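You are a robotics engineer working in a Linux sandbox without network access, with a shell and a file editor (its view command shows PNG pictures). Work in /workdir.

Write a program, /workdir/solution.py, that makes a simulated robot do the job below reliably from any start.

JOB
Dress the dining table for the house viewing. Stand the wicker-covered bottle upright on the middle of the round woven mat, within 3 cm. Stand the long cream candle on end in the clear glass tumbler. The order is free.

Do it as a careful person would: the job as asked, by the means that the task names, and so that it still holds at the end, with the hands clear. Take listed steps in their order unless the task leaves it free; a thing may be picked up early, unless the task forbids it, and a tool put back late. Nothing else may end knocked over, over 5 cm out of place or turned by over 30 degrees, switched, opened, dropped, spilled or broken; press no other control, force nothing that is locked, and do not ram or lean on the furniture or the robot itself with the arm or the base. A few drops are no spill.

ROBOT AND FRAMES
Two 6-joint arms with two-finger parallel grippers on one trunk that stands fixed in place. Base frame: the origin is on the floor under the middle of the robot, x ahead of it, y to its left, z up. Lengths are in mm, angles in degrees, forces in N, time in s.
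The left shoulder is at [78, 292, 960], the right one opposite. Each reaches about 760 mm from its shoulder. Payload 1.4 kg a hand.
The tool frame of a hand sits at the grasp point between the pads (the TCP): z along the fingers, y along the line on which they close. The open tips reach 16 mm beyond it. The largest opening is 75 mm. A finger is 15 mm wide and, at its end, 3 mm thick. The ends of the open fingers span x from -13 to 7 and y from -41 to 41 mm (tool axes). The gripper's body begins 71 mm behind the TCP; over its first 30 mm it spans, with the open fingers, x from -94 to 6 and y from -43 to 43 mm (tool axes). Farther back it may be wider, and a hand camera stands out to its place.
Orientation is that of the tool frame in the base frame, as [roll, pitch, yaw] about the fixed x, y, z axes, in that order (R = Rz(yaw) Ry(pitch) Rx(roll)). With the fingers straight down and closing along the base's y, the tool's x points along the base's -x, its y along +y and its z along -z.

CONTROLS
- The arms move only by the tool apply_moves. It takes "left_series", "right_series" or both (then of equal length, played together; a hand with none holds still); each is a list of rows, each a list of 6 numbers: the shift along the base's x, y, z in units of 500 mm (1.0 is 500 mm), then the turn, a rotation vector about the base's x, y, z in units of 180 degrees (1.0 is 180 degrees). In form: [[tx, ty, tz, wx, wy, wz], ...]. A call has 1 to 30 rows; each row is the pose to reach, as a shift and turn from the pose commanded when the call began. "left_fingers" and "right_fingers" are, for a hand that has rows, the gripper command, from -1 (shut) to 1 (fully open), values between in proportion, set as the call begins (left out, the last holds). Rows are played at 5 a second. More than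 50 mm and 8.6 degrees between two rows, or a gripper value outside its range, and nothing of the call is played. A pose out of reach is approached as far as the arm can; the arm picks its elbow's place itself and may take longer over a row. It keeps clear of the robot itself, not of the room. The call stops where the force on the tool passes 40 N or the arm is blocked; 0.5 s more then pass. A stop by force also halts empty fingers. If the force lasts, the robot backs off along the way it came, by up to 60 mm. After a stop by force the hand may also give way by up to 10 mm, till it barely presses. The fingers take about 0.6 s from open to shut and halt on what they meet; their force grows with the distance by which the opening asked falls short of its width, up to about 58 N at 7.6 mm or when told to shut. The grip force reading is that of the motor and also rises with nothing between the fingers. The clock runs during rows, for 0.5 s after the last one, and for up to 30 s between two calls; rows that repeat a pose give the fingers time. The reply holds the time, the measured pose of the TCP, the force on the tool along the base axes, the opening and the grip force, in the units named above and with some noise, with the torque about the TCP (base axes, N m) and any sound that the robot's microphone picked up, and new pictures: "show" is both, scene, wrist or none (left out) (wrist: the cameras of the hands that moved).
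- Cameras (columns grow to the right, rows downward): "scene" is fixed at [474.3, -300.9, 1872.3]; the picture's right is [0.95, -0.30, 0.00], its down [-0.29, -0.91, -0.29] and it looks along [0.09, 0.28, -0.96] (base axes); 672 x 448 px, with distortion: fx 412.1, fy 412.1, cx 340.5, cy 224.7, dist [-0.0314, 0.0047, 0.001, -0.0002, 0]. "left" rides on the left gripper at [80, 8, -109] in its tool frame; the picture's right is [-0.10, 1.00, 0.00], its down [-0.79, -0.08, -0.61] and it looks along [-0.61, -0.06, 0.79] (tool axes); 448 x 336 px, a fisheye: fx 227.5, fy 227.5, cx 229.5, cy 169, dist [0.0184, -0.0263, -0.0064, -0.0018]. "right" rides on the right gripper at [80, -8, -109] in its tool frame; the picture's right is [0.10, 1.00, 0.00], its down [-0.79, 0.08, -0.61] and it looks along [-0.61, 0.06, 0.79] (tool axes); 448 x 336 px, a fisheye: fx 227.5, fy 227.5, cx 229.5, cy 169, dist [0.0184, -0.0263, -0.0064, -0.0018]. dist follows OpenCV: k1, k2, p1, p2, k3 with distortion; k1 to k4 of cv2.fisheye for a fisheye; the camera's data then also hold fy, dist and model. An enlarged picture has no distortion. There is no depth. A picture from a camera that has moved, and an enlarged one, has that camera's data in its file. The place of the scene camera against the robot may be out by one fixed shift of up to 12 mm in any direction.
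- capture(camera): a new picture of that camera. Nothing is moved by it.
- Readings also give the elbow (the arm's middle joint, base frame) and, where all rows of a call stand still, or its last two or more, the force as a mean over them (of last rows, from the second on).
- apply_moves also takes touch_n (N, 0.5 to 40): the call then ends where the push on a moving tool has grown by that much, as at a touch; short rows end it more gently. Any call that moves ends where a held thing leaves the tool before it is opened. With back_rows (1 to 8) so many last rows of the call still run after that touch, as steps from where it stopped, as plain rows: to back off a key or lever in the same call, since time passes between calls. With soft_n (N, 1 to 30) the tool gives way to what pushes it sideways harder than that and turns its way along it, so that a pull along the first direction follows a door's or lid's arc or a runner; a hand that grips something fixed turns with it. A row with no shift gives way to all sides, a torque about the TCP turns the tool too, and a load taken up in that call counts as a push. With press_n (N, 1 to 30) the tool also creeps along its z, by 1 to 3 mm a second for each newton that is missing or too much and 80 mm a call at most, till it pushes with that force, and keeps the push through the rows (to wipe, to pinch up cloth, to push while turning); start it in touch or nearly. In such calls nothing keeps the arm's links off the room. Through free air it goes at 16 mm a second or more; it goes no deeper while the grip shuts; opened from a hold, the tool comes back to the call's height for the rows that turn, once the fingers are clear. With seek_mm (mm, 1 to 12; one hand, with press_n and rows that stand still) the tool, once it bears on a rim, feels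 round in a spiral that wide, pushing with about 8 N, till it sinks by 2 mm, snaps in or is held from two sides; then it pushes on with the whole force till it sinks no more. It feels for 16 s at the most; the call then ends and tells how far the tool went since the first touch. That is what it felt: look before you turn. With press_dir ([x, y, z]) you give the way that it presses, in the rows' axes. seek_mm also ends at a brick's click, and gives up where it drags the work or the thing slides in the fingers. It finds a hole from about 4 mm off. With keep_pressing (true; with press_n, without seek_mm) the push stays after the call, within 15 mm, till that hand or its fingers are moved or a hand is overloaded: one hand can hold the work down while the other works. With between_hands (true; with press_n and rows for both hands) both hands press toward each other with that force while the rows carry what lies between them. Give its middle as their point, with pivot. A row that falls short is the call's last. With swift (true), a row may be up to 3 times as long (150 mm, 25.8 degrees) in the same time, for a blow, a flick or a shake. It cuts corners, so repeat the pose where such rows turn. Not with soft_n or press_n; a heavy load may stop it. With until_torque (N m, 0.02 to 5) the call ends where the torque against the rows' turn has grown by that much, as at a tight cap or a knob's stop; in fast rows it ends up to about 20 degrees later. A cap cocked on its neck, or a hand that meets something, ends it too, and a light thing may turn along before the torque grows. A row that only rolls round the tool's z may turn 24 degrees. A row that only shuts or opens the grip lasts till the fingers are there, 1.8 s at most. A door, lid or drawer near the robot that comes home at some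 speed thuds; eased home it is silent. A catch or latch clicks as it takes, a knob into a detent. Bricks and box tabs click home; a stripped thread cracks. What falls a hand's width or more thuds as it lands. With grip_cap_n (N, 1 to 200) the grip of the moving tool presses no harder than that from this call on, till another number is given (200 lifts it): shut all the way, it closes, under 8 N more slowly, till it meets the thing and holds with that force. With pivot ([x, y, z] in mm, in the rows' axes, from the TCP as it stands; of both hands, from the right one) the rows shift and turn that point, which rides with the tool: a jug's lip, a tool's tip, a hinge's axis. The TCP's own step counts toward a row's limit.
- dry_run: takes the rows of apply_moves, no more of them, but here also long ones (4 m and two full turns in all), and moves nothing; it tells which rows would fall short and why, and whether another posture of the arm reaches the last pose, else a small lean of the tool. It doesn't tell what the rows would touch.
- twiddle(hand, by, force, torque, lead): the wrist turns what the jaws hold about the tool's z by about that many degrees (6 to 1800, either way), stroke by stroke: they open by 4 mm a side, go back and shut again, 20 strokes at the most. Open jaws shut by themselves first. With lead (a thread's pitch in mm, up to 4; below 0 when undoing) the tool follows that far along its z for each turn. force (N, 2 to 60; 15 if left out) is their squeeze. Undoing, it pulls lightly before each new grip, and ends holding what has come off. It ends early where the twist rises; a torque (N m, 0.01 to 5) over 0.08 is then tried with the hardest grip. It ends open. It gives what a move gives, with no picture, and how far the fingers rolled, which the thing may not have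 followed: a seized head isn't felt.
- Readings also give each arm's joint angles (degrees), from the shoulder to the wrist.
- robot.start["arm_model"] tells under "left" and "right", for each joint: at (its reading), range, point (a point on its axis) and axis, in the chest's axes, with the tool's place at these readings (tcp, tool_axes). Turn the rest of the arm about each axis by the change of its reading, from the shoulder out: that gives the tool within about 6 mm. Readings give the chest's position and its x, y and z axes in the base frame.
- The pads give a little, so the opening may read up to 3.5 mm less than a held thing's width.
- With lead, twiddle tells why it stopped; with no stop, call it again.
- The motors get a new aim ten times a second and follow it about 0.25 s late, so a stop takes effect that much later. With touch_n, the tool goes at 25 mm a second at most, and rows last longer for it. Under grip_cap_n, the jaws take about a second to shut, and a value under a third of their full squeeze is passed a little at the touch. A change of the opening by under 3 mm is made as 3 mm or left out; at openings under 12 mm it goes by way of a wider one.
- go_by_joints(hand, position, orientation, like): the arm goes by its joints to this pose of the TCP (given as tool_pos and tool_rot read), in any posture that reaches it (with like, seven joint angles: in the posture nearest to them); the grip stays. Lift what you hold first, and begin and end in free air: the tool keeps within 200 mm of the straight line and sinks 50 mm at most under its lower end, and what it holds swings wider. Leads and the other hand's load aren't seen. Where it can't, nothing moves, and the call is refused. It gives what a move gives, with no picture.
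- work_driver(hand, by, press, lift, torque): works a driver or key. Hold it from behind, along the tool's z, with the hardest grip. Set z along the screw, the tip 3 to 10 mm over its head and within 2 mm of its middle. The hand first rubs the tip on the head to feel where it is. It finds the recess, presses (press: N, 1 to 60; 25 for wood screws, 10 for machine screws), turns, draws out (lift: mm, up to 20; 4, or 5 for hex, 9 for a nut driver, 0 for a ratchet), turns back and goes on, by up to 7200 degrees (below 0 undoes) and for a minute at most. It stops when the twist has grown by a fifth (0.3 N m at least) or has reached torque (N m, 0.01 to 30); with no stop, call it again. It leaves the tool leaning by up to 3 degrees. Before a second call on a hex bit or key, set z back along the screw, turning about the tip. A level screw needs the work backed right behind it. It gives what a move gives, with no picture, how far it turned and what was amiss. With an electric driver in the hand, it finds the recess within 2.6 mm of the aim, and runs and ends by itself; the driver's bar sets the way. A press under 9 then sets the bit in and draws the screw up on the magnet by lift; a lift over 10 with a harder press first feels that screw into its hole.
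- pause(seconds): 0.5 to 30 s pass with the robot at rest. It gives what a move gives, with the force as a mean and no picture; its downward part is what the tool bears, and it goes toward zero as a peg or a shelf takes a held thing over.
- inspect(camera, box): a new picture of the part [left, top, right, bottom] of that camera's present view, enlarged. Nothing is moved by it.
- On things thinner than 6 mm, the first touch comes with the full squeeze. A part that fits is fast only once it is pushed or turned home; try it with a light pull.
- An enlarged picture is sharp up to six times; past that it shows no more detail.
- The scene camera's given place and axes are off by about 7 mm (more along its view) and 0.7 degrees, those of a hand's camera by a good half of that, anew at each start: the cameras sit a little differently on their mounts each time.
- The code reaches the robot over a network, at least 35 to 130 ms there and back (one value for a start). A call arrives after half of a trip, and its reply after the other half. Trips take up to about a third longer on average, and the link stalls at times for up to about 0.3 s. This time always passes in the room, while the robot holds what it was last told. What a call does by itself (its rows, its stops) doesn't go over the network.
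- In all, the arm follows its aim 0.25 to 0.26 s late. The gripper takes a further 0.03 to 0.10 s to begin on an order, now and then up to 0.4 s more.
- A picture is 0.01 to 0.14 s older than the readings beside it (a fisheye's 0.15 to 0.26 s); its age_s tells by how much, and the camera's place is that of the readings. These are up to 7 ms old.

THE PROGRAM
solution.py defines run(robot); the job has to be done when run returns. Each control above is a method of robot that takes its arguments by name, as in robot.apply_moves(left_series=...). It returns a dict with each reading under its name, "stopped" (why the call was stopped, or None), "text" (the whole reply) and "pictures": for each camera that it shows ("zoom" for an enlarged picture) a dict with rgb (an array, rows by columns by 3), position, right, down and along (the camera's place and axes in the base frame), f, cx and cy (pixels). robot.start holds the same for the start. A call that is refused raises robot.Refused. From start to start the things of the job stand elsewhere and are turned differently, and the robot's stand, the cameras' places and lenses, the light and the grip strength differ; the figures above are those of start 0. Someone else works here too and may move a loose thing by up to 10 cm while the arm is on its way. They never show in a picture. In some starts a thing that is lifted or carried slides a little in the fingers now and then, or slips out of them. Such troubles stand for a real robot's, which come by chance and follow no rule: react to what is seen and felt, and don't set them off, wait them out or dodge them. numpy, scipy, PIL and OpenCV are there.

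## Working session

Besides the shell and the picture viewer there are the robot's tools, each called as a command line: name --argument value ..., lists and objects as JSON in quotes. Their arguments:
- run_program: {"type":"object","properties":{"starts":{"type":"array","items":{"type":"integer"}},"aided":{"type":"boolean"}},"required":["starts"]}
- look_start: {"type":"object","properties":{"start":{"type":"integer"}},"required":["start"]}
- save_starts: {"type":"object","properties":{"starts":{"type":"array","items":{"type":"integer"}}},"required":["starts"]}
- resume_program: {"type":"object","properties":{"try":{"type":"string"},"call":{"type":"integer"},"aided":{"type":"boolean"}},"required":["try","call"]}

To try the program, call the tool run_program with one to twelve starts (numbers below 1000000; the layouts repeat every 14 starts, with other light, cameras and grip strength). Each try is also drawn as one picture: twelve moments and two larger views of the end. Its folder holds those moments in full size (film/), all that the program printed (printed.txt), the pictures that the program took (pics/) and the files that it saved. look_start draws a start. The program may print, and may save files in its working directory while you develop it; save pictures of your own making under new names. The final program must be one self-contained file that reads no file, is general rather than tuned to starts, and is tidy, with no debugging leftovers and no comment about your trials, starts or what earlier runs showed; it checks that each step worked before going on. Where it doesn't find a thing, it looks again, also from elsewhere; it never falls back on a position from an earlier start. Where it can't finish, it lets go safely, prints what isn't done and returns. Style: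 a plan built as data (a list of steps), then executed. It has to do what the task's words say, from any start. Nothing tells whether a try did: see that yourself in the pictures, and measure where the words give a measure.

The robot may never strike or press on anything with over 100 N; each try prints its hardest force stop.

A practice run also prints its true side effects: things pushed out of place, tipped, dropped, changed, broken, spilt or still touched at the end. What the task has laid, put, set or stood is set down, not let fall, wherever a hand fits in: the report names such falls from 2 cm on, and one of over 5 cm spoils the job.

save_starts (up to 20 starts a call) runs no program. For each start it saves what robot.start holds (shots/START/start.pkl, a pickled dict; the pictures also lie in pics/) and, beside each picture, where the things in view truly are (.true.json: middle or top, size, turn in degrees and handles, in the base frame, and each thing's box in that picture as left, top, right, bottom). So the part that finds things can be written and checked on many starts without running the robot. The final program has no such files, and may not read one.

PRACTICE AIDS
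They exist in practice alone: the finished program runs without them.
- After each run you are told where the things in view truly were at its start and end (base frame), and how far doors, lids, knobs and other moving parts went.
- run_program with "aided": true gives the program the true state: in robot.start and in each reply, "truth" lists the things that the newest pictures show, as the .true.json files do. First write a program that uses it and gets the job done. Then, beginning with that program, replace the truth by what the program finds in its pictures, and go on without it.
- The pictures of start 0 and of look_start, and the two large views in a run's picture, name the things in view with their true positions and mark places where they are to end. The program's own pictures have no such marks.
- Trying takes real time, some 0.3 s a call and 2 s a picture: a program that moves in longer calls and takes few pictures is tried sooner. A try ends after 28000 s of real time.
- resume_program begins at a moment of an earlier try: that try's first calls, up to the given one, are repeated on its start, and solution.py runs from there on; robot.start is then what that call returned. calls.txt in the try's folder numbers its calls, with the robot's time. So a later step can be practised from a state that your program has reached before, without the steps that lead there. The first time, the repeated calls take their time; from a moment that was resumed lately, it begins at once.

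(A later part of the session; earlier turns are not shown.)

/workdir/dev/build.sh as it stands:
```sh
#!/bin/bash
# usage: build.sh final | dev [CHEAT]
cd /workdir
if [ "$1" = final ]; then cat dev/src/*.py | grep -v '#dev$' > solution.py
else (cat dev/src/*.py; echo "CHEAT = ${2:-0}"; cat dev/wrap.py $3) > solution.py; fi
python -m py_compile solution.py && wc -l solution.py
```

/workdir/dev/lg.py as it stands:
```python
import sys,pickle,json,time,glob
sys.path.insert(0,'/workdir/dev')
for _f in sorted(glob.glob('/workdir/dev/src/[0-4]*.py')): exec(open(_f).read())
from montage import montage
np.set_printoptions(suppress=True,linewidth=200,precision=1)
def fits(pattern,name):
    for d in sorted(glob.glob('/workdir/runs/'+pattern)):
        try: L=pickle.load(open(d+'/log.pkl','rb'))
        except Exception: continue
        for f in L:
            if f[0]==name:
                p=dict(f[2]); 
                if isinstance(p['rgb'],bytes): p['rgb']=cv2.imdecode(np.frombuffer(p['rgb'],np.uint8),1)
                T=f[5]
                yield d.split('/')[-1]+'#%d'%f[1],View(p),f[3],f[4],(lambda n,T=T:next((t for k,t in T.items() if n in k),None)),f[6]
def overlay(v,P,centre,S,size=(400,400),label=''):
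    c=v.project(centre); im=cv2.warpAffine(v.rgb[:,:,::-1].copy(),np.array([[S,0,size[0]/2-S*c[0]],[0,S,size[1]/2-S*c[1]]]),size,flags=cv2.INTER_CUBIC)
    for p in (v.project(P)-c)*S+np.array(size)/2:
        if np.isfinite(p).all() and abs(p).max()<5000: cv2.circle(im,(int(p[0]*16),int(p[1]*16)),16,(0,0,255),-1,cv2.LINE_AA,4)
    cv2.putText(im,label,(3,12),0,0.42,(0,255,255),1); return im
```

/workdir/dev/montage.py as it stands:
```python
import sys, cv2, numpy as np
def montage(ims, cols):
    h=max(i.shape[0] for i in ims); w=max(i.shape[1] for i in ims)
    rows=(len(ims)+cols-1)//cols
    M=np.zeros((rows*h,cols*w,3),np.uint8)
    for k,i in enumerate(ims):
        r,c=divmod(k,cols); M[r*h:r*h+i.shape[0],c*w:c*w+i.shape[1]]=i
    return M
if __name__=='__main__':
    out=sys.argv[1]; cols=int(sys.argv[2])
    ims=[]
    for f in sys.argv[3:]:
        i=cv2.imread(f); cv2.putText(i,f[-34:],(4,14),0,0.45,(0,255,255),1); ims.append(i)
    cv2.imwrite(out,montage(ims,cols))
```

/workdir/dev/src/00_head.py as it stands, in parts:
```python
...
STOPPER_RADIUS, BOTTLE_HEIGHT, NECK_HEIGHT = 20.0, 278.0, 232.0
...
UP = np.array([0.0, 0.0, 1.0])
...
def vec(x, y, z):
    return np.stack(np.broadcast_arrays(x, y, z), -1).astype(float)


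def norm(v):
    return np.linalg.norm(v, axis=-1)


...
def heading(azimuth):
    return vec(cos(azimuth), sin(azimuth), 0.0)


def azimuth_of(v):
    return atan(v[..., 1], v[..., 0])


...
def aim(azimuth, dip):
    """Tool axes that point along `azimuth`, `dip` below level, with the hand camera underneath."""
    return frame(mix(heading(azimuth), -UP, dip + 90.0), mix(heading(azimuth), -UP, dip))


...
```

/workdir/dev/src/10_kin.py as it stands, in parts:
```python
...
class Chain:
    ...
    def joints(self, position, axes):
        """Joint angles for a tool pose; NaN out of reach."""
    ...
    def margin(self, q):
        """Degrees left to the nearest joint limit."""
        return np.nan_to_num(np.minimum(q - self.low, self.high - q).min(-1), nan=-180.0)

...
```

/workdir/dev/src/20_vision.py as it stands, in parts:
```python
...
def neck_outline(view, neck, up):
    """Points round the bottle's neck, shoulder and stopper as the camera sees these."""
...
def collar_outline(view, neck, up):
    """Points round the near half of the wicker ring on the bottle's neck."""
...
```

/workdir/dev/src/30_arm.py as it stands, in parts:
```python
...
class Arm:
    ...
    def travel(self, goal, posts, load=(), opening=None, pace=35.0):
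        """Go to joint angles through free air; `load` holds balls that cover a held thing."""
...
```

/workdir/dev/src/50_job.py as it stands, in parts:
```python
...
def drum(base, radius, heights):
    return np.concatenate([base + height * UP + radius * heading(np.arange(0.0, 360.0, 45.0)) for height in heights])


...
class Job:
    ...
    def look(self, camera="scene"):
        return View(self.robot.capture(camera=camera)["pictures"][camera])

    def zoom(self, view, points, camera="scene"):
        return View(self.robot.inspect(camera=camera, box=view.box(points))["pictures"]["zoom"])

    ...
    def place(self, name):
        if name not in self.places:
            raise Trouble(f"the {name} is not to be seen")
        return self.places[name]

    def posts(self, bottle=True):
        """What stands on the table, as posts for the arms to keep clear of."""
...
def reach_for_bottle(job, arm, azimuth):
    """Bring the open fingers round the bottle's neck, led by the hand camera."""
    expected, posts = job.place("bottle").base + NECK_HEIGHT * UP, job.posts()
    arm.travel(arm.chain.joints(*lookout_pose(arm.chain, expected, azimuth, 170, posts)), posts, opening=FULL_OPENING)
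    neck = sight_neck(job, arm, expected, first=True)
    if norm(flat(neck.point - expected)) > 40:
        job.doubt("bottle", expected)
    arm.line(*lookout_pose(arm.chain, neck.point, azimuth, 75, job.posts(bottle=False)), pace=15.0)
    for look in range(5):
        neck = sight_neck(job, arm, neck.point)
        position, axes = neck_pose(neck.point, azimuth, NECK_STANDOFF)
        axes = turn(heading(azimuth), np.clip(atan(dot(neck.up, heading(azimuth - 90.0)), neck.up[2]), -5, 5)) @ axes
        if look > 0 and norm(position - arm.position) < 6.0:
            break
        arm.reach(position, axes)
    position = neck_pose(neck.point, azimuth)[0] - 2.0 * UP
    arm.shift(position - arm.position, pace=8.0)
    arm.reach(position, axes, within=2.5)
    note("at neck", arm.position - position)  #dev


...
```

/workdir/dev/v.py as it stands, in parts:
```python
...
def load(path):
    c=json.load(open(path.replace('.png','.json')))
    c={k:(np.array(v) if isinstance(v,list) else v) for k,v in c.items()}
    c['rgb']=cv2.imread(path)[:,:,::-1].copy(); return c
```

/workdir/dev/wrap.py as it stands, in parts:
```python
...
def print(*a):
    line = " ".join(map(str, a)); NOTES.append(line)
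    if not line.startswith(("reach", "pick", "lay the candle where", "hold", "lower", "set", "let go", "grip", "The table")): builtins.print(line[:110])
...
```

run_program --starts '[0,1,2,3,4,5,7,9,11,12,14,28]' --aided true

```text
start 0: the program ran to its end; ended at 29 s after 22 calls; force stops 0; side effects: demijohn is still touched; picture: runs/028_start0/film.png
truly, at the start (base frame, mm): wicker demijohn middle [649.0, -340.0, 883.0], turned -90.0 degrees; round seagrass mat middle [607.0, -44.0, 759.0], turned -90.0 degrees; dinner candle middle [643.0, 356.0, 761.0], turned 73.0 degrees; tumbler middle [515.0, 302.0, 796.0], turned 102.0 degrees; green stopper middle [650.0, -340.0, 1014.0], turned -90.0 degrees
truly, at the end (base frame, mm): wicker demijohn middle [624.0, -338.0, 890.0], turned -91.0 degrees; round seagrass mat middle [607.0, -44.0, 759.0], turned -90.0 degrees; dinner candle middle [643.0, 356.0, 761.0], turned 73.0 degrees; tumbler middle [515.0, 302.0, 796.0], turned 102.0 degrees; green stopper middle [640.0, -338.0, 1020.0], turned -91.0 degrees; woven place mat middle [631.0, -11.0, 753.0], its own corners [[483.0, -226.0, 753.0], [788.0, -227.0, 753.0], [769.0, 205.0, 753.0], [463.0, 187.0, 753.0]], 97% lying open
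LIFT reach 596 ff 169 read dz 7.7 lag0 -5.6 [748.0, 1032.0] 7 [624.0, -338.0, 890.0] stopped in row 9 (right hand): the arm was blocked; the commanded pose is now the measured one

start 1: the program ran to its end; ended at 25 s after 21 calls; force stops 0; side effects: none; picture: runs/028_start1/film.png
truly, at the start (base frame, mm): wicker demijohn middle [412.0, -342.0, 883.0], turned -93.0 degrees; round seagrass mat middle [541.0, 8.0, 759.0], turned -91.0 degrees; dinner candle middle [567.0, 296.0, 761.0], turned -11.0 degrees; tumbler middle [516.0, 511.0, 796.0], turned -173.0 degrees; green stopper middle [413.0, -342.0, 1014.0], turned -93.0 degrees; woven place mat middle [549.0, 26.0, 752.0], its own corners [[409.0, -202.0, 753.0], [690.0, -183.0, 753.0], [691.0, 246.0, 753.0], [382.0, 218.0, 753.0]], 93% lying open
truly, at the end (base frame, mm): wicker demijohn middle [404.0, -340.0, 883.0], turned -94.0 degrees; round seagrass mat middle [541.0, 8.0, 759.0], turned -91.0 degrees; dinner candle middle [567.0, 296.0, 761.0], turned -11.0 degrees; tumbler middle [516.0, 511.0, 796.0], turned -173.0 degrees; green stopper middle [405.0, -340.0, 1014.0], turned -94.0 degrees
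LIFT reach 339 ff 128 read dz 124.4 lag0 0.8 [750.0, 1016.0] 0 [404.0, -340.0, 883.0] stopped in row 9 (right hand): the held thing left the tool; the commanded pose is now the measured one

start 2: the program ran to its end; ended at 28 s after 25 calls; force stops 0; side effects: demijohn is still touched; demijohn/cap is still touched; picture: runs/028_start2/film.png
truly, at the start (base frame, mm): wicker demijohn middle [499.0, -290.0, 883.0], turned -90.0 degrees; round seagrass mat middle [443.0, 8.0, 759.0], turned 175.0 degrees; dinner candle middle [529.0, 364.0, 761.0], turned 12.0 degrees; tumbler middle [383.0, 483.0, 796.0], turned -120.0 degrees; green stopper middle [500.0, -290.0, 1014.0], turned -90.0 degrees; woven place mat middle [495.0, 35.0, 752.0], its own corners [[350.0, -176.0, 753.0], [649.0, -179.0, 753.0], [633.0, 249.0, 753.0], [328.0, 220.0, 753.0]], 94% lying open
truly, at the end (base frame, mm): wicker demijohn middle [494.0, -290.0, 923.0], turned -90.0 degrees; round seagrass mat middle [443.0, 8.0, 759.0], turned 175.0 degrees; dinner candle middle [529.0, 364.0, 761.0], turned 12.0 degrees; tumbler middle [383.0, 483.0, 796.0], turned -120.0 degrees; green stopper middle [497.0, -290.0, 1054.0], turned -90.0 degrees; woven place mat middle [495.0, 35.0, 752.0], its own corners [[350.0, -176.0, 753.0], [649.0, -179.0, 753.0], [633.0, 249.0, 753.0], [328.0, 220.0, 753.0]], 94% lying open
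LIFT reach 449 ff 145 read dz 43.1 lag0 1.1 [788.0, 1057.0] 1 [494.0, -290.0, 923.0] None

start 3: the program ran to its end; ended at 27 s after 20 calls; force stops 0; side effects: demijohn is still touched; picture: runs/028_start3/film.png
truly, at the start (base frame, mm): wicker demijohn middle [451.0, -340.0, 883.0], turned 44.0 degrees; round seagrass mat middle [541.0, 8.0, 759.0], turned -91.0 degrees; dinner candle middle [565.0, 324.0, 761.0], turned 14.0 degrees; tumbler middle [496.0, 496.0, 796.0], turned 169.0 degrees; green stopper middle [450.0, -339.0, 1014.0], turned 44.0 degrees; padded stool middle [115.0, -575.0, 331.0], turned -98.0 degrees; woven place mat middle [549.0, 26.0, 752.0], its own corners [[409.0, -202.0, 753.0], [690.0, -183.0, 753.0], [691.0, 246.0, 753.0], [382.0, 218.0, 753.0]], 93% lying open
truly, at the end (base frame, mm): wicker demijohn middle [447.0, -340.0, 919.0], turned 44.0 degrees; round seagrass mat middle [541.0, 8.0, 759.0], turned -91.0 degrees; dinner candle middle [565.0, 324.0, 761.0], turned 14.0 degrees; tumbler middle [496.0, 496.0, 796.0], turned 169.0 degrees; green stopper middle [449.0, -339.0, 1051.0], turned 44.0 degrees
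LIFT reach 389 ff 120 read dz 39.6 lag0 2.6 [784.0, 1054.0] 1 [447.0, -340.0, 919.0] None

start 4: the program ran to its end; ended at 43 s after 37 calls; force stops 0; side effects: demijohn is still touched; demijohn/cap is still touched; picture: runs/028_start4/film.png
truly, at the start (base frame, mm): wicker demijohn middle [434.0, -386.0, 883.0], turned 46.0 degrees; round seagrass mat middle [541.0, -42.0, 759.0], turned -91.0 degrees; dinner candle middle [489.0, 251.0, 761.0], turned 12.0 degrees; tumbler middle [488.0, 373.0, 796.0], turned -148.0 degrees; green stopper middle [433.0, -385.0, 1014.0], turned 46.0 degrees; padded stool middle [115.0, -625.0, 331.0], turned -98.0 degrees; woven place mat middle [549.0, -24.0, 752.0], its own corners [[409.0, -252.0, 753.0], [690.0, -233.0, 753.0], [691.0, 196.0, 753.0], [382.0, 168.0, 753.0]], 93% lying open
truly, at the end (base frame, mm): wicker demijohn middle [432.0, -385.0, 922.0], turned 46.0 degrees; round seagrass mat middle [541.0, -42.0, 759.0], turned -91.0 degrees; dinner candle middle [489.0, 251.0, 761.0], turned 12.0 degrees; tumbler middle [488.0, 373.0, 796.0], turned -148.0 degrees; green stopper middle [434.0, -385.0, 1054.0], turned 46.0 degrees
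trouble: the right arm fell short
trouble: the mat is not to be seen
trouble: the bottle may have been moved
LIFT reach 404 ff 112 read dz 41.2 lag0 2.2 [786.0, 1058.0] 1 [432.0, -385.0, 922.0] None

start 5: the program ran to its end; ended at 30 s after 27 calls; force stops 0; side effects: none; picture: runs/028_start5/film.png
truly, at the start (base frame, mm): wicker demijohn middle [549.0, -340.0, 883.0], turned -90.0 degrees; round seagrass mat middle [541.0, -42.0, 759.0], turned -91.0 degrees; dinner candle middle [554.0, 273.0, 761.0], turned 10.0 degrees; tumbler middle [500.0, 385.0, 796.0], turned -145.0 degrees; green stopper middle [550.0, -340.0, 1014.0], turned -90.0 degrees; woven place mat middle [548.0, -25.0, 752.0], its own corners [[409.0, -253.0, 753.0], [686.0, -234.0, 753.0], [690.0, 196.0, 753.0], [382.0, 169.0, 753.0]], 94% lying open
truly, at the end (base frame, mm): wicker demijohn middle [535.0, -339.0, 883.0], turned -108.0 degrees; round seagrass mat middle [541.0, -42.0, 759.0], turned -91.0 degrees; dinner candle middle [554.0, 273.0, 761.0], turned 10.0 degrees; tumbler middle [500.0, 385.0, 796.0], turned -145.0 degrees; green stopper middle [536.0, -339.0, 1014.0], turned -108.0 degrees
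LIFT reach 506 ff 152 read dz 156.0 lag0 -9.5 [750.0, 1016.0] 0 [535.0, -339.0, 883.0] stopped in row 9 (right hand): the held thing left the tool; the commanded pose is now the measured one

start 7: the program ran to its end; ended at 26 s after 20 calls; force stops 0; side effects: demijohn is still touched; demijohn/cap is still touched; picture: runs/028_start7/film.png
truly, at the start (base frame, mm): wicker demijohn middle [524.0, -376.0, 883.0], turned 83.0 degrees; round seagrass mat middle [576.0, 8.0, 759.0], turned 1.0 degrees; dinner candle middle [484.0, 276.0, 761.0], turned 179.0 degrees; tumbler middle [589.0, 454.0, 796.0], turned 59.0 degrees; green stopper middle [523.0, -376.0, 1014.0], turned 83.0 degrees; padded stool middle [165.0, -625.0, 331.0], turned -98.0 degrees
truly, at the end (base frame, mm): wicker demijohn middle [509.0, -372.0, 884.0], turned 83.0 degrees; round seagrass mat middle [576.0, 8.0, 759.0], turned 1.0 degrees; dinner candle middle [484.0, 276.0, 761.0], turned 179.0 degrees; tumbler middle [589.0, 454.0, 796.0], turned 59.0 degrees; green stopper middle [511.0, -373.0, 1017.0], turned 82.0 degrees; woven place mat middle [588.0, -16.0, 752.0], its own corners [[433.0, -238.0, 753.0], [752.0, -225.0, 753.0], [727.0, 202.0, 753.0], [427.0, 174.0, 753.0]], 97% lying open
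LIFT reach 478 ff 150 read dz 0.8 lag0 1.3 [749.0, 1019.0] 1 [509.0, -372.0, 884.0] stopped in row 9 (right hand): the arm was blocked; the commanded pose is now the measured one

start 9: the program ran to its end; ended at 59 s after 46 calls; force stops 0; side effects: none; picture: runs/028_start9/film.png
truly, at the start (base frame, mm): wicker demijohn middle [447.0, -392.0, 883.0], turned 152.0 degrees; round seagrass mat middle [541.0, -42.0, 759.0], turned -91.0 degrees; dinner candle middle [493.0, 290.0, 761.0], turned -176.0 degrees; tumbler middle [535.0, 403.0, 796.0], turned -79.0 degrees; green stopper middle [446.0, -393.0, 1014.0], turned 152.0 degrees; padded stool middle [115.0, -625.0, 331.0], turned -98.0 degrees; woven place mat middle [548.0, -24.0, 752.0], its own corners [[408.0, -252.0, 753.0], [689.0, -232.0, 753.0], [689.0, 198.0, 753.0], [382.0, 169.0, 753.0]], 94% lying open
truly, at the end (base frame, mm): wicker demijohn middle [451.0, -395.0, 883.0], turned 145.0 degrees; round seagrass mat middle [541.0, -42.0, 759.0], turned -91.0 degrees; dinner candle middle [493.0, 290.0, 761.0], turned -176.0 degrees; tumbler middle [535.0, 403.0, 796.0], turned -79.0 degrees; green stopper middle [451.0, -396.0, 1014.0], turned 145.0 degrees
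trouble: the bottle may have been moved
trouble: the hand camera does not see the bottle's neck
trouble: the right arm fell short
LIFT reach 400 ff 109 read dz 109.3 lag0 -1.4 [750.0, 1016.0] 0 [451.0, -395.0, 883.0] stopped in row 9 (right hand): the held thing left the tool; the commanded pose is now the measured one

start 11: the program ran to its end; ended at 28 s after 21 calls; force stops 0; side effects: demijohn is still touched; picture: runs/028_start11/film.png
truly, at the start (base frame, mm): wicker demijohn middle [599.0, -340.0, 883.0], turned -90.0 degrees; round seagrass mat middle [591.0, -42.0, 759.0], turned -91.0 degrees; dinner candle middle [474.0, 343.0, 761.0], turned -1.0 degrees; tumbler middle [504.0, 460.0, 796.0], turned -6.0 degrees; green stopper middle [600.0, -340.0, 1014.0], turned -90.0 degrees; padded stool middle [165.0, -625.0, 331.0], turned -98.0 degrees
truly, at the end (base frame, mm): wicker demijohn middle [583.0, -337.0, 883.0], turned -90.0 degrees; round seagrass mat middle [591.0, -42.0, 759.0], turned -91.0 degrees; dinner candle middle [474.0, 343.0, 761.0], turned -1.0 degrees; tumbler middle [504.0, 460.0, 796.0], turned -6.0 degrees; green stopper middle [584.0, -338.0, 1015.0], turned -90.0 degrees; woven place mat middle [598.0, -25.0, 752.0], its own corners [[459.0, -253.0, 753.0], [736.0, -234.0, 753.0], [740.0, 196.0, 753.0], [432.0, 169.0, 753.0]], 94% lying open
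LIFT reach 529 ff 157 read dz 2.0 lag0 -5.4 [750.0, 1017.0] 0 [583.0, -337.0, 883.0] stopped in row 9 (right hand): the arm was blocked; the commanded pose is now the measured one

start 12: the program ran to its end; ended at 24 s after 20 calls; force stops 0; side effects: demijohn is still touched; picture: runs/028_start12/film.png
truly, at the start (base frame, mm): wicker demijohn middle [418.0, -350.0, 883.0], turned 98.0 degrees; round seagrass mat middle [491.0, -42.0, 759.0], turned -91.0 degrees; dinner candle middle [448.0, 293.0, 761.0], turned -3.0 degrees; tumbler middle [375.0, 449.0, 796.0], turned -81.0 degrees; green stopper middle [417.0, -350.0, 1014.0], turned 98.0 degrees; woven place mat middle [498.0, -25.0, 752.0], its own corners [[359.0, -253.0, 753.0], [636.0, -234.0, 753.0], [640.0, 196.0, 753.0], [332.0, 169.0, 753.0]], 94% lying open
truly, at the end (base frame, mm): wicker demijohn middle [415.0, -349.0, 919.0], turned 98.0 degrees; round seagrass mat middle [491.0, -42.0, 759.0], turned -91.0 degrees; dinner candle middle [448.0, 293.0, 761.0], turned -3.0 degrees; tumbler middle [375.0, 449.0, 796.0], turned -81.0 degrees; green stopper middle [417.0, -351.0, 1051.0], turned 98.0 degrees; woven place mat middle [498.0, -25.0, 752.0], its own corners [[359.0, -253.0, 753.0], [636.0, -234.0, 753.0], [640.0, 196.0, 753.0], [332.0, 169.0, 753.0]], 94% lying open
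LIFT reach 364 ff 109 read dz 39.4 lag0 -2.1 [783.0, 1055.0] 1 [415.0, -349.0, 919.0] None

start 14: the program crashed; ended at 26 s after 23 calls; force stops 0; side effects: demijohn is still touched; picture: runs/028_start14/film.png
truly, at the start (base frame, mm): wicker demijohn middle [649.0, -340.0, 883.0], turned -90.0 degrees; round seagrass mat middle [607.0, -44.0, 759.0], turned -90.0 degrees; dinner candle middle [643.0, 356.0, 761.0], turned 73.0 degrees; tumbler middle [515.0, 302.0, 796.0], turned 102.0 degrees; green stopper middle [650.0, -340.0, 1014.0], turned -90.0 degrees; woven place mat middle [631.0, -11.0, 753.0], its own corners [[483.0, -226.0, 753.0], [788.0, -226.0, 753.0], [769.0, 205.0, 753.0], [463.0, 187.0, 753.0]], 97% lying open
truly, at the end (base frame, mm): wicker demijohn middle [658.0, -331.0, 884.0], turned -100.0 degrees; round seagrass mat middle [607.0, -44.0, 759.0], turned -90.0 degrees; dinner candle middle [643.0, 356.0, 761.0], turned 73.0 degrees; tumbler middle [515.0, 302.0, 796.0], turned 102.0 degrees; green stopper middle [661.0, -332.0, 1016.0], turned -100.0 degrees; woven place mat middle [631.0, -11.0, 753.0], its own corners [[483.0, -226.0, 753.0], [788.0, -226.0, 753.0], [769.0, 205.0, 753.0], [463.0, 187.0, 753.0]], 97% lying open
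Traceback (most recent call last):
  File "solution.py", line 1475, in run
    try: _run2(robot)
         ~~~~~^^^^^^^
  File "solution.py", line 1451, in run
    try: _run(Spy(robot))
         ~~~~^^^^^^^^^^^^
  File "solution.py", line 1382, in run
    if plan and not attempt(execute, job, plan):
                    ~~~~~~~^^^^^^^^^^^^^^^^^^^^
  File "solution.py", line 1358, in attempt
    action(*arguments)
    ~~~~~~^^^^^^^^^^^^
  File "solution.py", line 1336, in execute
    step.action(job, *step.arguments)
    ~~~~~~~~~~~^^^^^^^^^^^^^^^^^^^^^^
  File "solution.py", line 1472, in carry_bottle
    _carry(job, arm)
    ~~~~~~^^^^^^^^^^
  File "solution.py", line 1293, in carry_bottle
    arm.play(poses)
    ~~~~~~~~^^^^^^^
  File "solution.py", line 1467, in cut
    r = job.robot.apply_moves(**{f"{arm.side}_series": np.hstack([(positions - arm.commanded[0]) / 500, turns]).tolist()}, show="scene")
  File "solution.py", line 1414, in call
    r = getattr(s.robot, name)(**k); DEV["n"] += 1; s.see(r)
Refused: row 1 steps farther than a row can; nothing moved

start 28: the program crashed; ended at 30 s after 28 calls; force stops 0; side effects: demijohn is still touched; demijohn/cap is still touched; picture: runs/028_start28/film.png
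truly, at the start (base frame, mm): wicker demijohn middle [649.0, -340.0, 883.0], turned -90.0 degrees; round seagrass mat middle [607.0, -44.0, 759.0], turned -90.0 degrees; dinner candle middle [643.0, 356.0, 761.0], turned 73.0 degrees; tumbler middle [515.0, 302.0, 796.0], turned 102.0 degrees; green stopper middle [650.0, -340.0, 1014.0], turned -90.0 degrees; woven place mat middle [631.0, -11.0, 753.0], its own corners [[483.0, -226.0, 753.0], [788.0, -226.0, 753.0], [769.0, 205.0, 753.0], [463.0, 187.0, 753.0]], 97% lying open
truly, at the end (base frame, mm): wicker demijohn middle [652.0, -340.0, 883.0], turned -97.0 degrees; round seagrass mat middle [607.0, -44.0, 759.0], turned -90.0 degrees; dinner candle middle [643.0, 356.0, 761.0], turned 73.0 degrees; tumbler middle [515.0, 302.0, 796.0], turned 102.0 degrees; green stopper middle [653.0, -340.0, 1015.0], turned -96.0 degrees; woven place mat middle [631.0, -11.0, 753.0], its own corners [[483.0, -226.0, 753.0], [788.0, -226.0, 753.0], [769.0, 205.0, 753.0], [463.0, 187.0, 753.0]], 97% lying open
Traceback (most recent call last):
  File "solution.py", line 1475, in run
    try: _run2(robot)
         ~~~~~^^^^^^^
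  File "solution.py", line 1451, in run
    try: _run(Spy(robot))
         ~~~~^^^^^^^^^^^^
  File "solution.py", line 1382, in run
    if plan and not attempt(execute, job, plan):
                    ~~~~~~~^^^^^^^^^^^^^^^^^^^^
  File "solution.py", line 1358, in attempt
    action(*arguments)
    ~~~~~~^^^^^^^^^^^^
  File "solution.py", line 1336, in execute
    step.action(job, *step.arguments)
    ~~~~~~~~~~~^^^^^^^^^^^^^^^^^^^^^^
  File "solution.py", line 1472, in carry_bottle
    _carry(job, arm)
    ~~~~~~^^^^^^^^^^
  File "solution.py", line 1293, in carry_bottle
    arm.play(poses)
    ~~~~~~~~^^^^^^^
  File "solution.py", line 1467, in cut
    r = job.robot.apply_moves(**{f"{arm.side}_series": np.hstack([(positions - arm.commanded[0]) / 500, turns]).tolist()}, show="scene")
  File "solution.py", line 1414, in call
    r = getattr(s.robot, name)(**k); DEV["n"] += 1; s.see(r)
Refused: row 1 steps farther than a row can; nothing moved
```

```bash
cd /workdir && for s in 1 5 9 14 28 4 2 7; do echo "== $s"; grep -v -e spot -e 'in tumbler' -e 'TRUE \(candle\|tumb\|seag\|stopper\)' -e 'off by' runs/028_start$s/notes.txt | cut -c1-150; done
```

```text
== 1
   #3 t6       TRUE demi [412.0, -342.0, 883.0] -93.00 0 [750.0, 1016.0]
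   #7 t6 bottle side right 8.06 handle 174.94
reach for the bottle
   #10 t12 neck [ 400.3 -348.6 1003. ] [-3.3  5.5] 0.69 [3.6 1.9 4. ]
   #13 t15 neck [ 400.4 -346.6 1004.5] [-2.6  5.8] 0.66 [0.1 1.9 1.4]
   #17 t18 neck [ 396.6 -343.4 1003.9] [-7.5  3.2] 0.63 [-2.6 -1.7 -0.6]
   #19 t21 at neck [1.2 0.5 0.3]
grip the bottle's neck
   #20 t23 opening 36.70
set the bottle on the mat
   #21 t25 STOPPED stopped in row 9 (right hand): the held thing left the tool; the commanded pose is now the measured one
== 5
   #3 t6       TRUE demi [549.0, -340.0, 883.0] -90.00 0 [750.0, 1016.0]
   #7 t6 bottle side right 5.18 handle -176.18
reach for the bottle
   #10 t12 neck [ 562.  -350.6  974.9] [-1.7  3.2] 0.76 [-1.2  1.4  2.8]
   #13 t15 neck [ 560.3 -345.   976.9] [-0.8  1.6] 0.66 [-1.1  0.7  2. ]
   #17 t18 neck [ 565.2 -341.8  980.5] [-5.2  4.6] 0.67 [ 5.7 -1.8  3.6]
   #22 t21 neck [ 566.  -343.2  982. ] [-6.4  4.5] 0.67 [ 0.9 -1.4  1.5]
   #25 t25 at neck [-0.1  0.5 -1.6]
grip the bottle's neck
   #26 t28 opening 38.60
set the bottle on the mat
   #27 t30 STOPPED stopped in row 9 (right hand): the held thing left the tool; the commanded pose is now the measured one
== 9
   #3 t8       TRUE demi [447.0, -392.0, 883.0] 152.00 0 [750.0, 1016.0]
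   #7 t8 bottle side right 18.67 handle 53.33
reach for the bottle
   #10 t15 neck [ 359.6 -426.1  960.4] [ 1. -2.] 0.42 [-24.5  -3.2  -5. ]
trouble: the bottle may have been moved
   #19 t22 bottle side right 18.67 handle 53.33
reach for the bottle
   #22 t30 neck [ 363.8 -424.6  962.8] [ 0.5 -1.8] 0.43 [-20.1  -1.8  -2.9]
   #25 t32 neck [ 371.1 -424.   957.7] [11.7 -2.5] 0.44 [ 4.7  5.  -0.2]
   #29 t35 neck [ 395.4 -413.3  948.7] [10.8  6.4] 0.38 [16.   2.5 13.7]
trouble: the hand camera does not see the bottle's neck
trouble: the right arm fell short
   #33 t43 bottle side right 18.67 handle 53.33
reach for the bottle
   #36 t46 neck [ 453.7 -390.9  981.2] [3.1 0.5] 0.63 [-20.9  -6.7  -2.8]
   #39 t49 neck [ 453.1 -391.2  983.8] [-3.7 -2. ] 0.77 [-0.6 -0.3  2.6]
   #42 t51 neck [ 450.9 -391.   984.2] [-0. -2.] 0.78 [-2.2  0.3  0.4]
   #44 t54 at neck [ 1.6 -0.1  1.5]
grip the bottle's neck
   #45 t56 opening 37.70
set the bottle on the mat
   #46 t59 STOPPED stopped in row 9 (right hand): the held thing left the tool; the commanded pose is now the measured one
== 14
   #3 t6       TRUE demi [649.0, -340.0, 883.0] -90.00 0 [750.0, 1016.0]
   #7 t6 bottle side right 1.37 handle -175.37
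reach for the bottle
   #10 t12 neck [ 658.8 -338.   963.4] [ 2.2 -3.2] 0.74 [-22.9  -1.7  -4.3]
   #13 t15 neck [ 665.4 -337.1  969.8] [-1.1 -2.8] 0.78 [6.6 0.9 6.5]
   #17 t19 neck [ 666.  -337.2  972.4] [-0.5 -2.8] 0.73 [0.3 4.9 2.6]
   #21 t24 at neck [1.7 0.  6. ]
grip the bottle's neck
   #22 t26 opening 37.20
set the bottle on the mat
== 28
   #3 t6       TRUE demi [649.0, -340.0, 883.0] -90.00 0 [750.0, 1016.0]
   #7 t6 bottle side right 1.88 handle -175.88
reach for the bottle
   #10 t13 neck [ 663.6 -339.3  961.5] [-1.3 -2.5] 0.77 [5.7 3.  4. ]
   #13 t16 neck [ 664.5 -338.5  967.1] [-0.4 -2.3] 0.71 [2.5 0.9 0.8]
   #17 t19 neck [ 668.  -338.4  972.2] [-1.7 -2.4] 0.65 [3.5 0.1 5.1]
   #22 t22 neck [ 667.8 -338.4  972.6] [-1.8 -2.4] 0.68 [-0.3 -0.   0.4]
   #26 t28 at neck [ 3.5 -0.8 12.4]
grip the bottle's neck
   #27 t30 opening 37.20
set the bottle on the mat
== 4
trouble: the right arm fell short
trouble: the mat is not to be seen
   #4 t9       TRUE demi [434.0, -386.0, 883.0] 46.00 0 [750.0, 1016.0]
   #8 t9 bottle side right 9.40 handle -18.40
reach for the bottle
   #11 t14 neck [ 440.  -372.5  983.3] [-2. -2.] 0.73 [-20.   -4.9  -4.8]
trouble: the bottle may have been moved
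   #20 t22 bottle side right -42.58 handle 21.58
reach for the bottle
   #23 t29 neck [ 445.3 -383.8  968.1] [2.2 1.6] 0.80 [ 3.9 -2.7  1. ]
   #26 t31 neck [ 448.9 -386.6  974.5] [3.5 0.8] 0.77 [ 4.6 -3.6  1.6]
   #31 t35 neck [ 453.8 -391.   980.4] [1.5 1.9] 0.70 [ 4.9 -4.4  5.9]
   #34 t37 neck [ 455.1 -393.1  982.6] [0.5 2.8] 0.72 [ 1.4 -2.2  2.2]
   #35 t39 at neck [0.3 1.  1. ]
grip the bottle's neck
   #36 t41 opening 37.40
set the bottle on the mat
== 2
   #3 t6       TRUE demi [499.0, -290.0, 883.0] -90.00 0 [750.0, 1016.0]
   #7 t6 bottle side right 5.34 handle -176.34
reach for the bottle
   #10 t12 neck [ 500.  -295.4  984.5] [-1.9 -3.9] 0.81 [-13.3   2.    0. ]
   #13 t15 neck [ 504.4 -291.6  987.5] [ 1.5 -5. ] 0.65 [ 5.  -1.2  3. ]
   #17 t18 neck [ 511.6 -290.   992.7] [-3.3 -2.9] 0.68 [7.2 1.6 5.1]
   #21 t20 neck [ 510.6 -290.   992.1] [-4.5 -3. ] 0.73 [-1.1  0.  -0.5]
   #23 t24 at neck [1.5 0.5 1.5]
grip the bottle's neck
   #24 t26 opening 37.40
set the bottle on the mat
== 7
   #3 t7       TRUE demi [524.0, -376.0, 883.0] 83.00 0 [750.0, 1016.0]
   #7 t7 bottle side right -7.64 handle 10.64
reach for the bottle
   #10 t12 neck [ 527.2 -378.1  988.6] [-2.  -0.2] 0.68 [19.8 -2.3  4.1]
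   #13 t16 neck [ 535.2 -380.6  994.2] [-5.2  0.9] 0.81 [ 8.  -2.5  5.6]
   #17 t19 neck [ 535.7 -380.3  994.3] [-4.2  0.3] 0.82 [0.5 0.3 0.1]
   #18 t21 at neck [-2.  -0.6 -0.9]
grip the bottle's neck
   #19 t24 opening 37.60
set the bottle on the mat
   #20 t26 STOPPED stopped in row 9 (right hand): the arm was blocked; the commanded pose is now the measured one
```

```bash
cd /workdir/dev && cat > k1.py <<'E'
from lg import *
ims=[]
for pat in sys.argv[1:]:
  L=list(fits(pat.split(':')[0],'fit_neck'))
  if ':' in pat: L=eval('L[%s]'%pat.split(':',1)[1])
  for n,v,a,o,T,last in L:
    (p,up),q=o
    P=np.vstack([neck_outline(v,p[None],up[None])[0][0],collar_outline(v,p[None],up[None])[0][0]])
    S=2.2*norm(p-v.position)/v.focal[0]
    ims.append(overlay(v,P,p,S,(270,270),n[-12:]+' %.2f d%.0f'%(q,norm(p-v.position))))
cv2.imwrite('/workdir/dev/m1.png',montage(ims,5))
E
python k1.py 028_start1 028_start5 028_start14 028_start28
```

```text
(no output)
```

View /workdir/dev/m1.png

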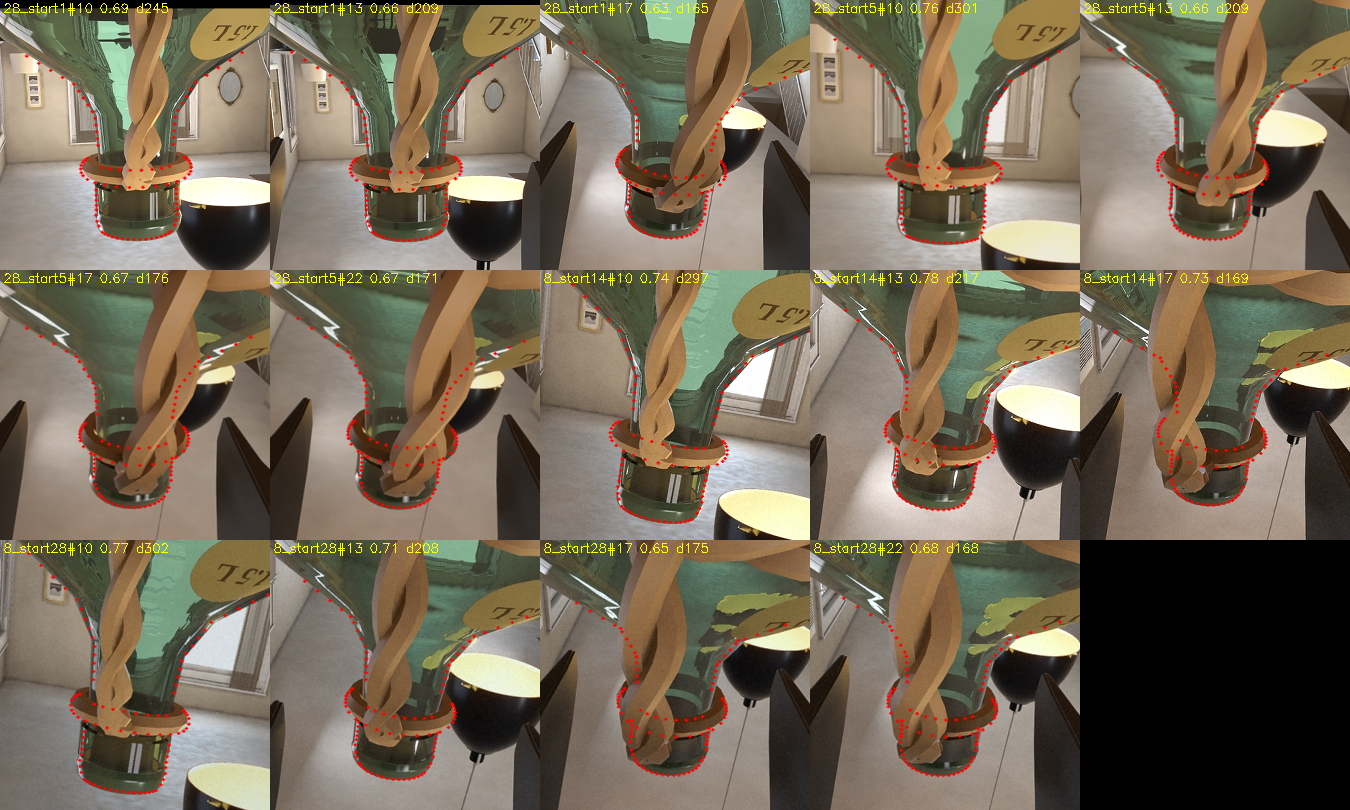

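```bash
cd /workdir/dev && cat > tr.py <<'E'
from lg import *
d,a,b=sys.argv[1],int(sys.argv[2]),int(sys.argv[3])
def dip(R): return np.array([-np.degrees(np.arcsin(R[2,2])), azimuth_of(R[:,2]), np.degrees(np.arcsin(R[2,1]))])
for n,side,cp,cR,p,R,q,o,f in pickle.load(open('/workdir/runs/'+d+'/trace.pkl','rb')):
    if a<=n<=b: print(n,side[0],'cmd',cp,dip(cR),'lag',p-cp,dip(R)-dip(cR),'q',q.round(),o,f)
E
python tr.py 028_start14 14 23; python tr.py 028_start28 18 28;  python tr.py 028_start0 14 22; ls ../runs/028_start28/film
```

```text
14 r cmd [ 631.2 -337.9  971.1] [4.6 1.5 3. ] lag [-1.9 -1.6  3.9] [-0.5 -0.1 -0.3] q [ -6.  27. 116. -49.  82.   2.] 75.0 [-4.3  0.9  0.5]
15 r cmd [ 629.3 -336.5  965.9] [5.5 1.7 3.1] lag [-0.7 -1.1  5.1] [-0.6 -0.2 -0.3] q [ -6.  27. 116. -48.  82.   2.] 75.0 [-3.5 -0.2  0.8]
18 r cmd [ 663.6 -336.2  965.3] [5.5 1.7 3.1] lag [-2.1 -2.9  8.7] [-1.  -0.4 -0.3] q [ -6.  32. 107. -44.  83.   2.] 75.0 [-11.    0.7   1.5]
19 r cmd [ 665.1 -334.4  961.8] [6.  2.  3.2] lag [-1.6 -4.9 13.5] [-1.4 -0.7 -0.4] q [ -6.  33. 106. -44.  83.   2.] 75.0 [-9.   0.4  2.3]
20 r cmd [ 664.5 -332.4  956.9] [6.4 2.3 3.2] lag [-0.7 -6.4 18.8] [-2.  -0.7 -0.5] q [ -6.  33. 106. -44.  83.   2.] 75.0 [-8.2  0.4  4.1]
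21 r cmd [ 663.7 -330.9  951.6] [7.  2.3 3.3] lag [ 1.  -6.4 24.8] [-3.1 -0.8 -0.7] q [ -6.  33. 106. -45.  83.   2.] 75.0 [-7.1 -0.7  3.3]
22 r cmd [ 663.7 -330.9  951.6] [7.  2.3 3.3] lag [ 2.3 -0.9 25. ] [-3.5 -0.2 -1. ] q [ -5.  33. 106. -46.  83.   2.] 37.2 [-5.9  0.7  3.6]
18 r cmd [ 631.8 -339.   969. ] [5.6 1.9 2.5] lag [-2.  -0.8 -0.4] [-0.2  0.2  0. ] q [ -7.  28. 115. -47.  81.   2.] 74.9 [-4.2 -0.3 -0.1]
19 r cmd [ 632.1 -338.8  972.6] [5.1 1.9 2.3] lag [-1.5 -1.1 -2.3] [0.2 0.2 0.1] q [ -7.  27. 115. -47.  81.   2.] 74.9 [ 0.6 -0.6 -2.8]
20 r cmd [ 631.5 -338.5  974.6] [4.8 1.9 2.2] lag [-0.3 -1.5 -3.7] [0.4 0.2 0.1] q [ -7.  27. 115. -47.  81.   2.] 74.9 [ 0.4 -0.1 -0.2]
23 r cmd [ 665.1 -337.   974.3] [4.8 1.9 2.2] lag [-1.1 -1.1  7. ] [-1.1  0.2 -0.1] q [ -6.  32. 106. -44.  82.   2.] 74.9 [-5.4 -1.2  0.1]
24 r cmd [ 665.9 -337.5  963.7] [6.1 1.9 2.5] lag [-0.6 -1.3 18. ] [-2.4  0.1 -0.4] q [ -6.  33. 105. -44.  82.   2.] 74.9 [-5.1  0.9  3.9]
25 r cmd [ 665.4 -337.2  952.6] [7.4 2.  2.7] lag [ 1.4 -1.9 29.6] [-4.2 -0.1 -0.8] q [ -6.  33. 105. -45.  82.   2.] 74.9 [-8.3  0.5  3.7]
26 r cmd [ 663.3 -336.6  941. ] [9.2 2.2 3.1] lag [ 5.  -2.7 42. ] [-6.2 -0.3 -1.2] q [ -6.  33. 105. -45.  82.   2.] 74.9 [-6.9 -0.2  4.4]
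27 r cmd [ 663.3 -336.6  941. ] [9.2 2.2 3.1] lag [ 6.9 -1.4 42.9] [-6.4 -0.1 -1.2] q [ -6.  34. 104. -45.  82.   2.] 37.2 [-3.7  0.5  5.9]
14 r cmd [ 619.  -336.9  970.7] [4.5 5.6 2.4] lag [-1.7 -1.6  3.4] [-0.2 -0.1 -0.5] q [ -8.  25. 119. -50.  77.   1.] 75.0 [-4.8  0.3 -0.3]
15 r cmd [ 616.1 -336.8  966.3] [5.2 5.8 2.8] lag [ 0.8 -0.5  6.8] [-0.8 -0.1 -0.4] q [ -8.  25. 119. -49.  76.   1.] 75.0 [ 0.3 -1.3 -0.9]
16 r cmd [ 613.6 -337.8  962.9] [5.8 5.7 2.7] lag [ 2.6 -0.8  8. ] [-0.9 -0.1 -0.2] q [ -8.  25. 119. -49.  76.   1.] 75.0 [ 1.7 -1.2  0.7]
19 r cmd [ 651.1 -334.9  962.9] [5.8 5.7 2.7] lag [-2.3 -2.7  4.3] [-0.6 -0.  -0.2] q [ -7.  31. 110. -46.  77.   1.] 75.0 [-5.3  1.5  0.1]
20 r cmd [ 655.9 -333.   966.5] [5.6 5.4 0. ] lag [-2.3 -1.   5.4] [-0.9  0.2  0.2] q [ -7.  32. 108. -45.  78.  -1.] 75.0 [-4.6 -0.2  0.5]
21 r cmd [ 655.9 -333.   966.5] [5.6 5.4 0. ] lag [-1.3 -3.5  5.6] [-0.7 -0.6  0.7] q [ -7.  32. 108. -45.  78.  -0.] 37.0 [-4.   0.3  0. ]
00_0s.png
01_6s.png
02_6s.png
03_6s.png
04_13s.png
05_18s.png
06_18s.png
07_24s.png
08_30s.png
09_30s.png
10_30s.png
11_30s.png
```

View /workdir/runs/028_start28/film.png

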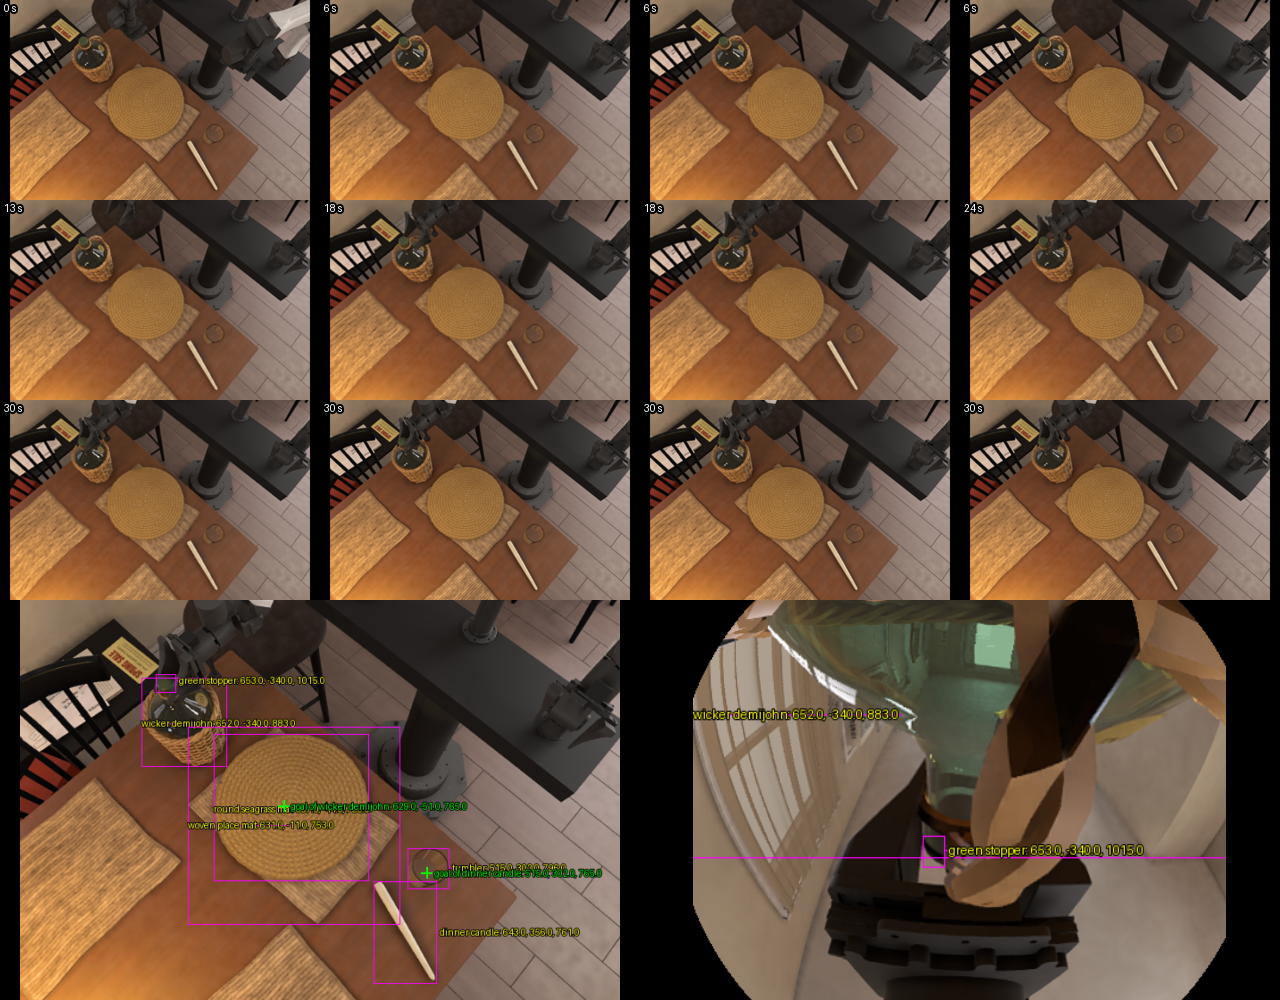

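```bash
cd /workdir && cat > dev/x_side.py <<'E'
# side view of the neck grip from the left hand
class Done(Exception): pass
def side_shot(job, tag):
    left = job.arms[0]; neck = job.place("bottle").base + NECK_HEIGHT * UP
    v = job.look("left"); z = job.zoom(v, drum(neck - 50 * heading(0.0), 120.0, (-70.0, 60.0)), "left")
    cv2.imwrite("side_%s.png" % tag, z.rgb[::-1, ::-1, ::-1])
_grip = grip_bottle
def grip_bottle(job, arm):
    left = job.arms[0]; neck = job.place("bottle").base + NECK_HEIGHT * UP
    best = None
    for dx, dy, az, dip in product((-40, -80, -120, -160), (220, 260, 300), (-90, -80, -70), (20, 30)):
        q = left.chain.joints(neck + vec(dx, dy, 15), aim(float(az), float(dip)))
        m = min(left.chain.margin(q), 10) - 0.03 * abs(dx + 40) - 0.01 * dy
        if best is None or m > best[0]: best = m, q
    left.travel(best[1], job.posts())
    side_shot(job, "a")
    _grip(job, arm)
    side_shot(job, "b")
    raise Done
_run2 = run
def run(robot):
    try: _run2(robot)
    except Done: pass
E
sed -i 's/arm.reach(position, axes, within=2.5)/arm.reach(position, axes, within=2.5, rounds=1)/' dev/src/50_job.py; dev/build.sh dev 1 dev/x_side.py
```

```text
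1480 solution.py
```

run_program --starts '[2,7,6]'

```text
start 2: the program ran to its end; ended at 31 s after 29 calls; force stops 0; side effects: demijohn is still touched; demijohn/cap is still touched; picture: runs/029_start2/film.png
truly, at the start (base frame, mm): wicker demijohn middle [499.0, -290.0, 883.0], turned -90.0 degrees; round seagrass mat middle [443.0, 8.0, 759.0], turned 175.0 degrees; dinner candle middle [529.0, 364.0, 761.0], turned 12.0 degrees; tumbler middle [383.0, 483.0, 796.0], turned -120.0 degrees; green stopper middle [500.0, -290.0, 1014.0], turned -90.0 degrees; woven place mat middle [495.0, 35.0, 752.0], its own corners [[350.0, -176.0, 753.0], [649.0, -179.0, 753.0], [633.0, 249.0, 753.0], [328.0, 220.0, 753.0]], 94% lying open
truly, at the end (base frame, mm): wicker demijohn middle [499.0, -290.0, 883.0], turned -90.0 degrees; round seagrass mat middle [443.0, 8.0, 759.0], turned 175.0 degrees; dinner candle middle [529.0, 364.0, 761.0], turned 12.0 degrees; tumbler middle [383.0, 483.0, 796.0], turned -120.0 degrees; green stopper middle [500.0, -290.0, 1014.0], turned -90.0 degrees; woven place mat middle [495.0, 35.0, 752.0], its own corners [[350.0, -176.0, 753.0], [649.0, -179.0, 753.0], [633.0, 249.0, 753.0], [328.0, 220.0, 753.0]], 94% lying open

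start 7: the program ran to its end; ended at 29 s after 25 calls; force stops 0; side effects: demijohn is still touched; demijohn/cap is still touched; picture: runs/029_start7/film.png
truly, at the start (base frame, mm): wicker demijohn middle [524.0, -376.0, 883.0], turned 83.0 degrees; round seagrass mat middle [576.0, 8.0, 759.0], turned 1.0 degrees; dinner candle middle [484.0, 276.0, 761.0], turned 179.0 degrees; tumbler middle [589.0, 454.0, 796.0], turned 59.0 degrees; green stopper middle [523.0, -376.0, 1014.0], turned 83.0 degrees; padded stool middle [165.0, -625.0, 331.0], turned -98.0 degrees
truly, at the end (base frame, mm): wicker demijohn middle [524.0, -376.0, 883.0], turned 83.0 degrees; round seagrass mat middle [576.0, 8.0, 759.0], turned 1.0 degrees; dinner candle middle [484.0, 276.0, 761.0], turned 179.0 degrees; tumbler middle [589.0, 454.0, 796.0], turned 59.0 degrees; green stopper middle [523.0, -376.0, 1014.0], turned 83.0 degrees; woven place mat middle [588.0, -16.0, 752.0], its own corners [[433.0, -238.0, 753.0], [752.0, -225.0, 753.0], [727.0, 202.0, 753.0], [427.0, 174.0, 753.0]], 97% lying open

start 6: the program ran to its end; ended at 30 s after 28 calls; force stops 0; side effects: demijohn is still touched; picture: runs/029_start6/film.png
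truly, at the start (base frame, mm): wicker demijohn middle [499.0, -340.0, 883.0], turned -90.0 degrees; round seagrass mat middle [491.0, -42.0, 759.0], turned -91.0 degrees; dinner candle middle [342.0, 303.0, 761.0], turned -131.0 degrees; tumbler middle [496.0, 371.0, 796.0], turned 25.0 degrees; green stopper middle [500.0, -340.0, 1014.0], turned -90.0 degrees; woven place mat middle [498.0, -25.0, 752.0], its own corners [[359.0, -253.0, 753.0], [636.0, -234.0, 753.0], [640.0, 196.0, 753.0], [332.0, 169.0, 753.0]], 94% lying open
truly, at the end (base frame, mm): wicker demijohn middle [499.0, -340.0, 883.0], turned -90.0 degrees; round seagrass mat middle [491.0, -42.0, 759.0], turned -91.0 degrees; dinner candle middle [342.0, 303.0, 761.0], turned -131.0 degrees; tumbler middle [496.0, 371.0, 796.0], turned 25.0 degrees; green stopper middle [500.0, -340.0, 1015.0], turned -90.0 degrees; woven place mat middle [498.0, -25.0, 752.0], its own corners [[359.0, -253.0, 753.0], [636.0, -234.0, 753.0], [640.0, 196.0, 753.0], [332.0, 169.0, 753.0]], 94% lying open
```

```bash
cd /workdir/dev && python montage.py m1.png 2 ../runs/029_start{2,7,6}/side_{a,b}.png; python -c "
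import cv2;print(cv2.imread('m1.png').shape)"
```

```text
(1344, 896, 3)
```

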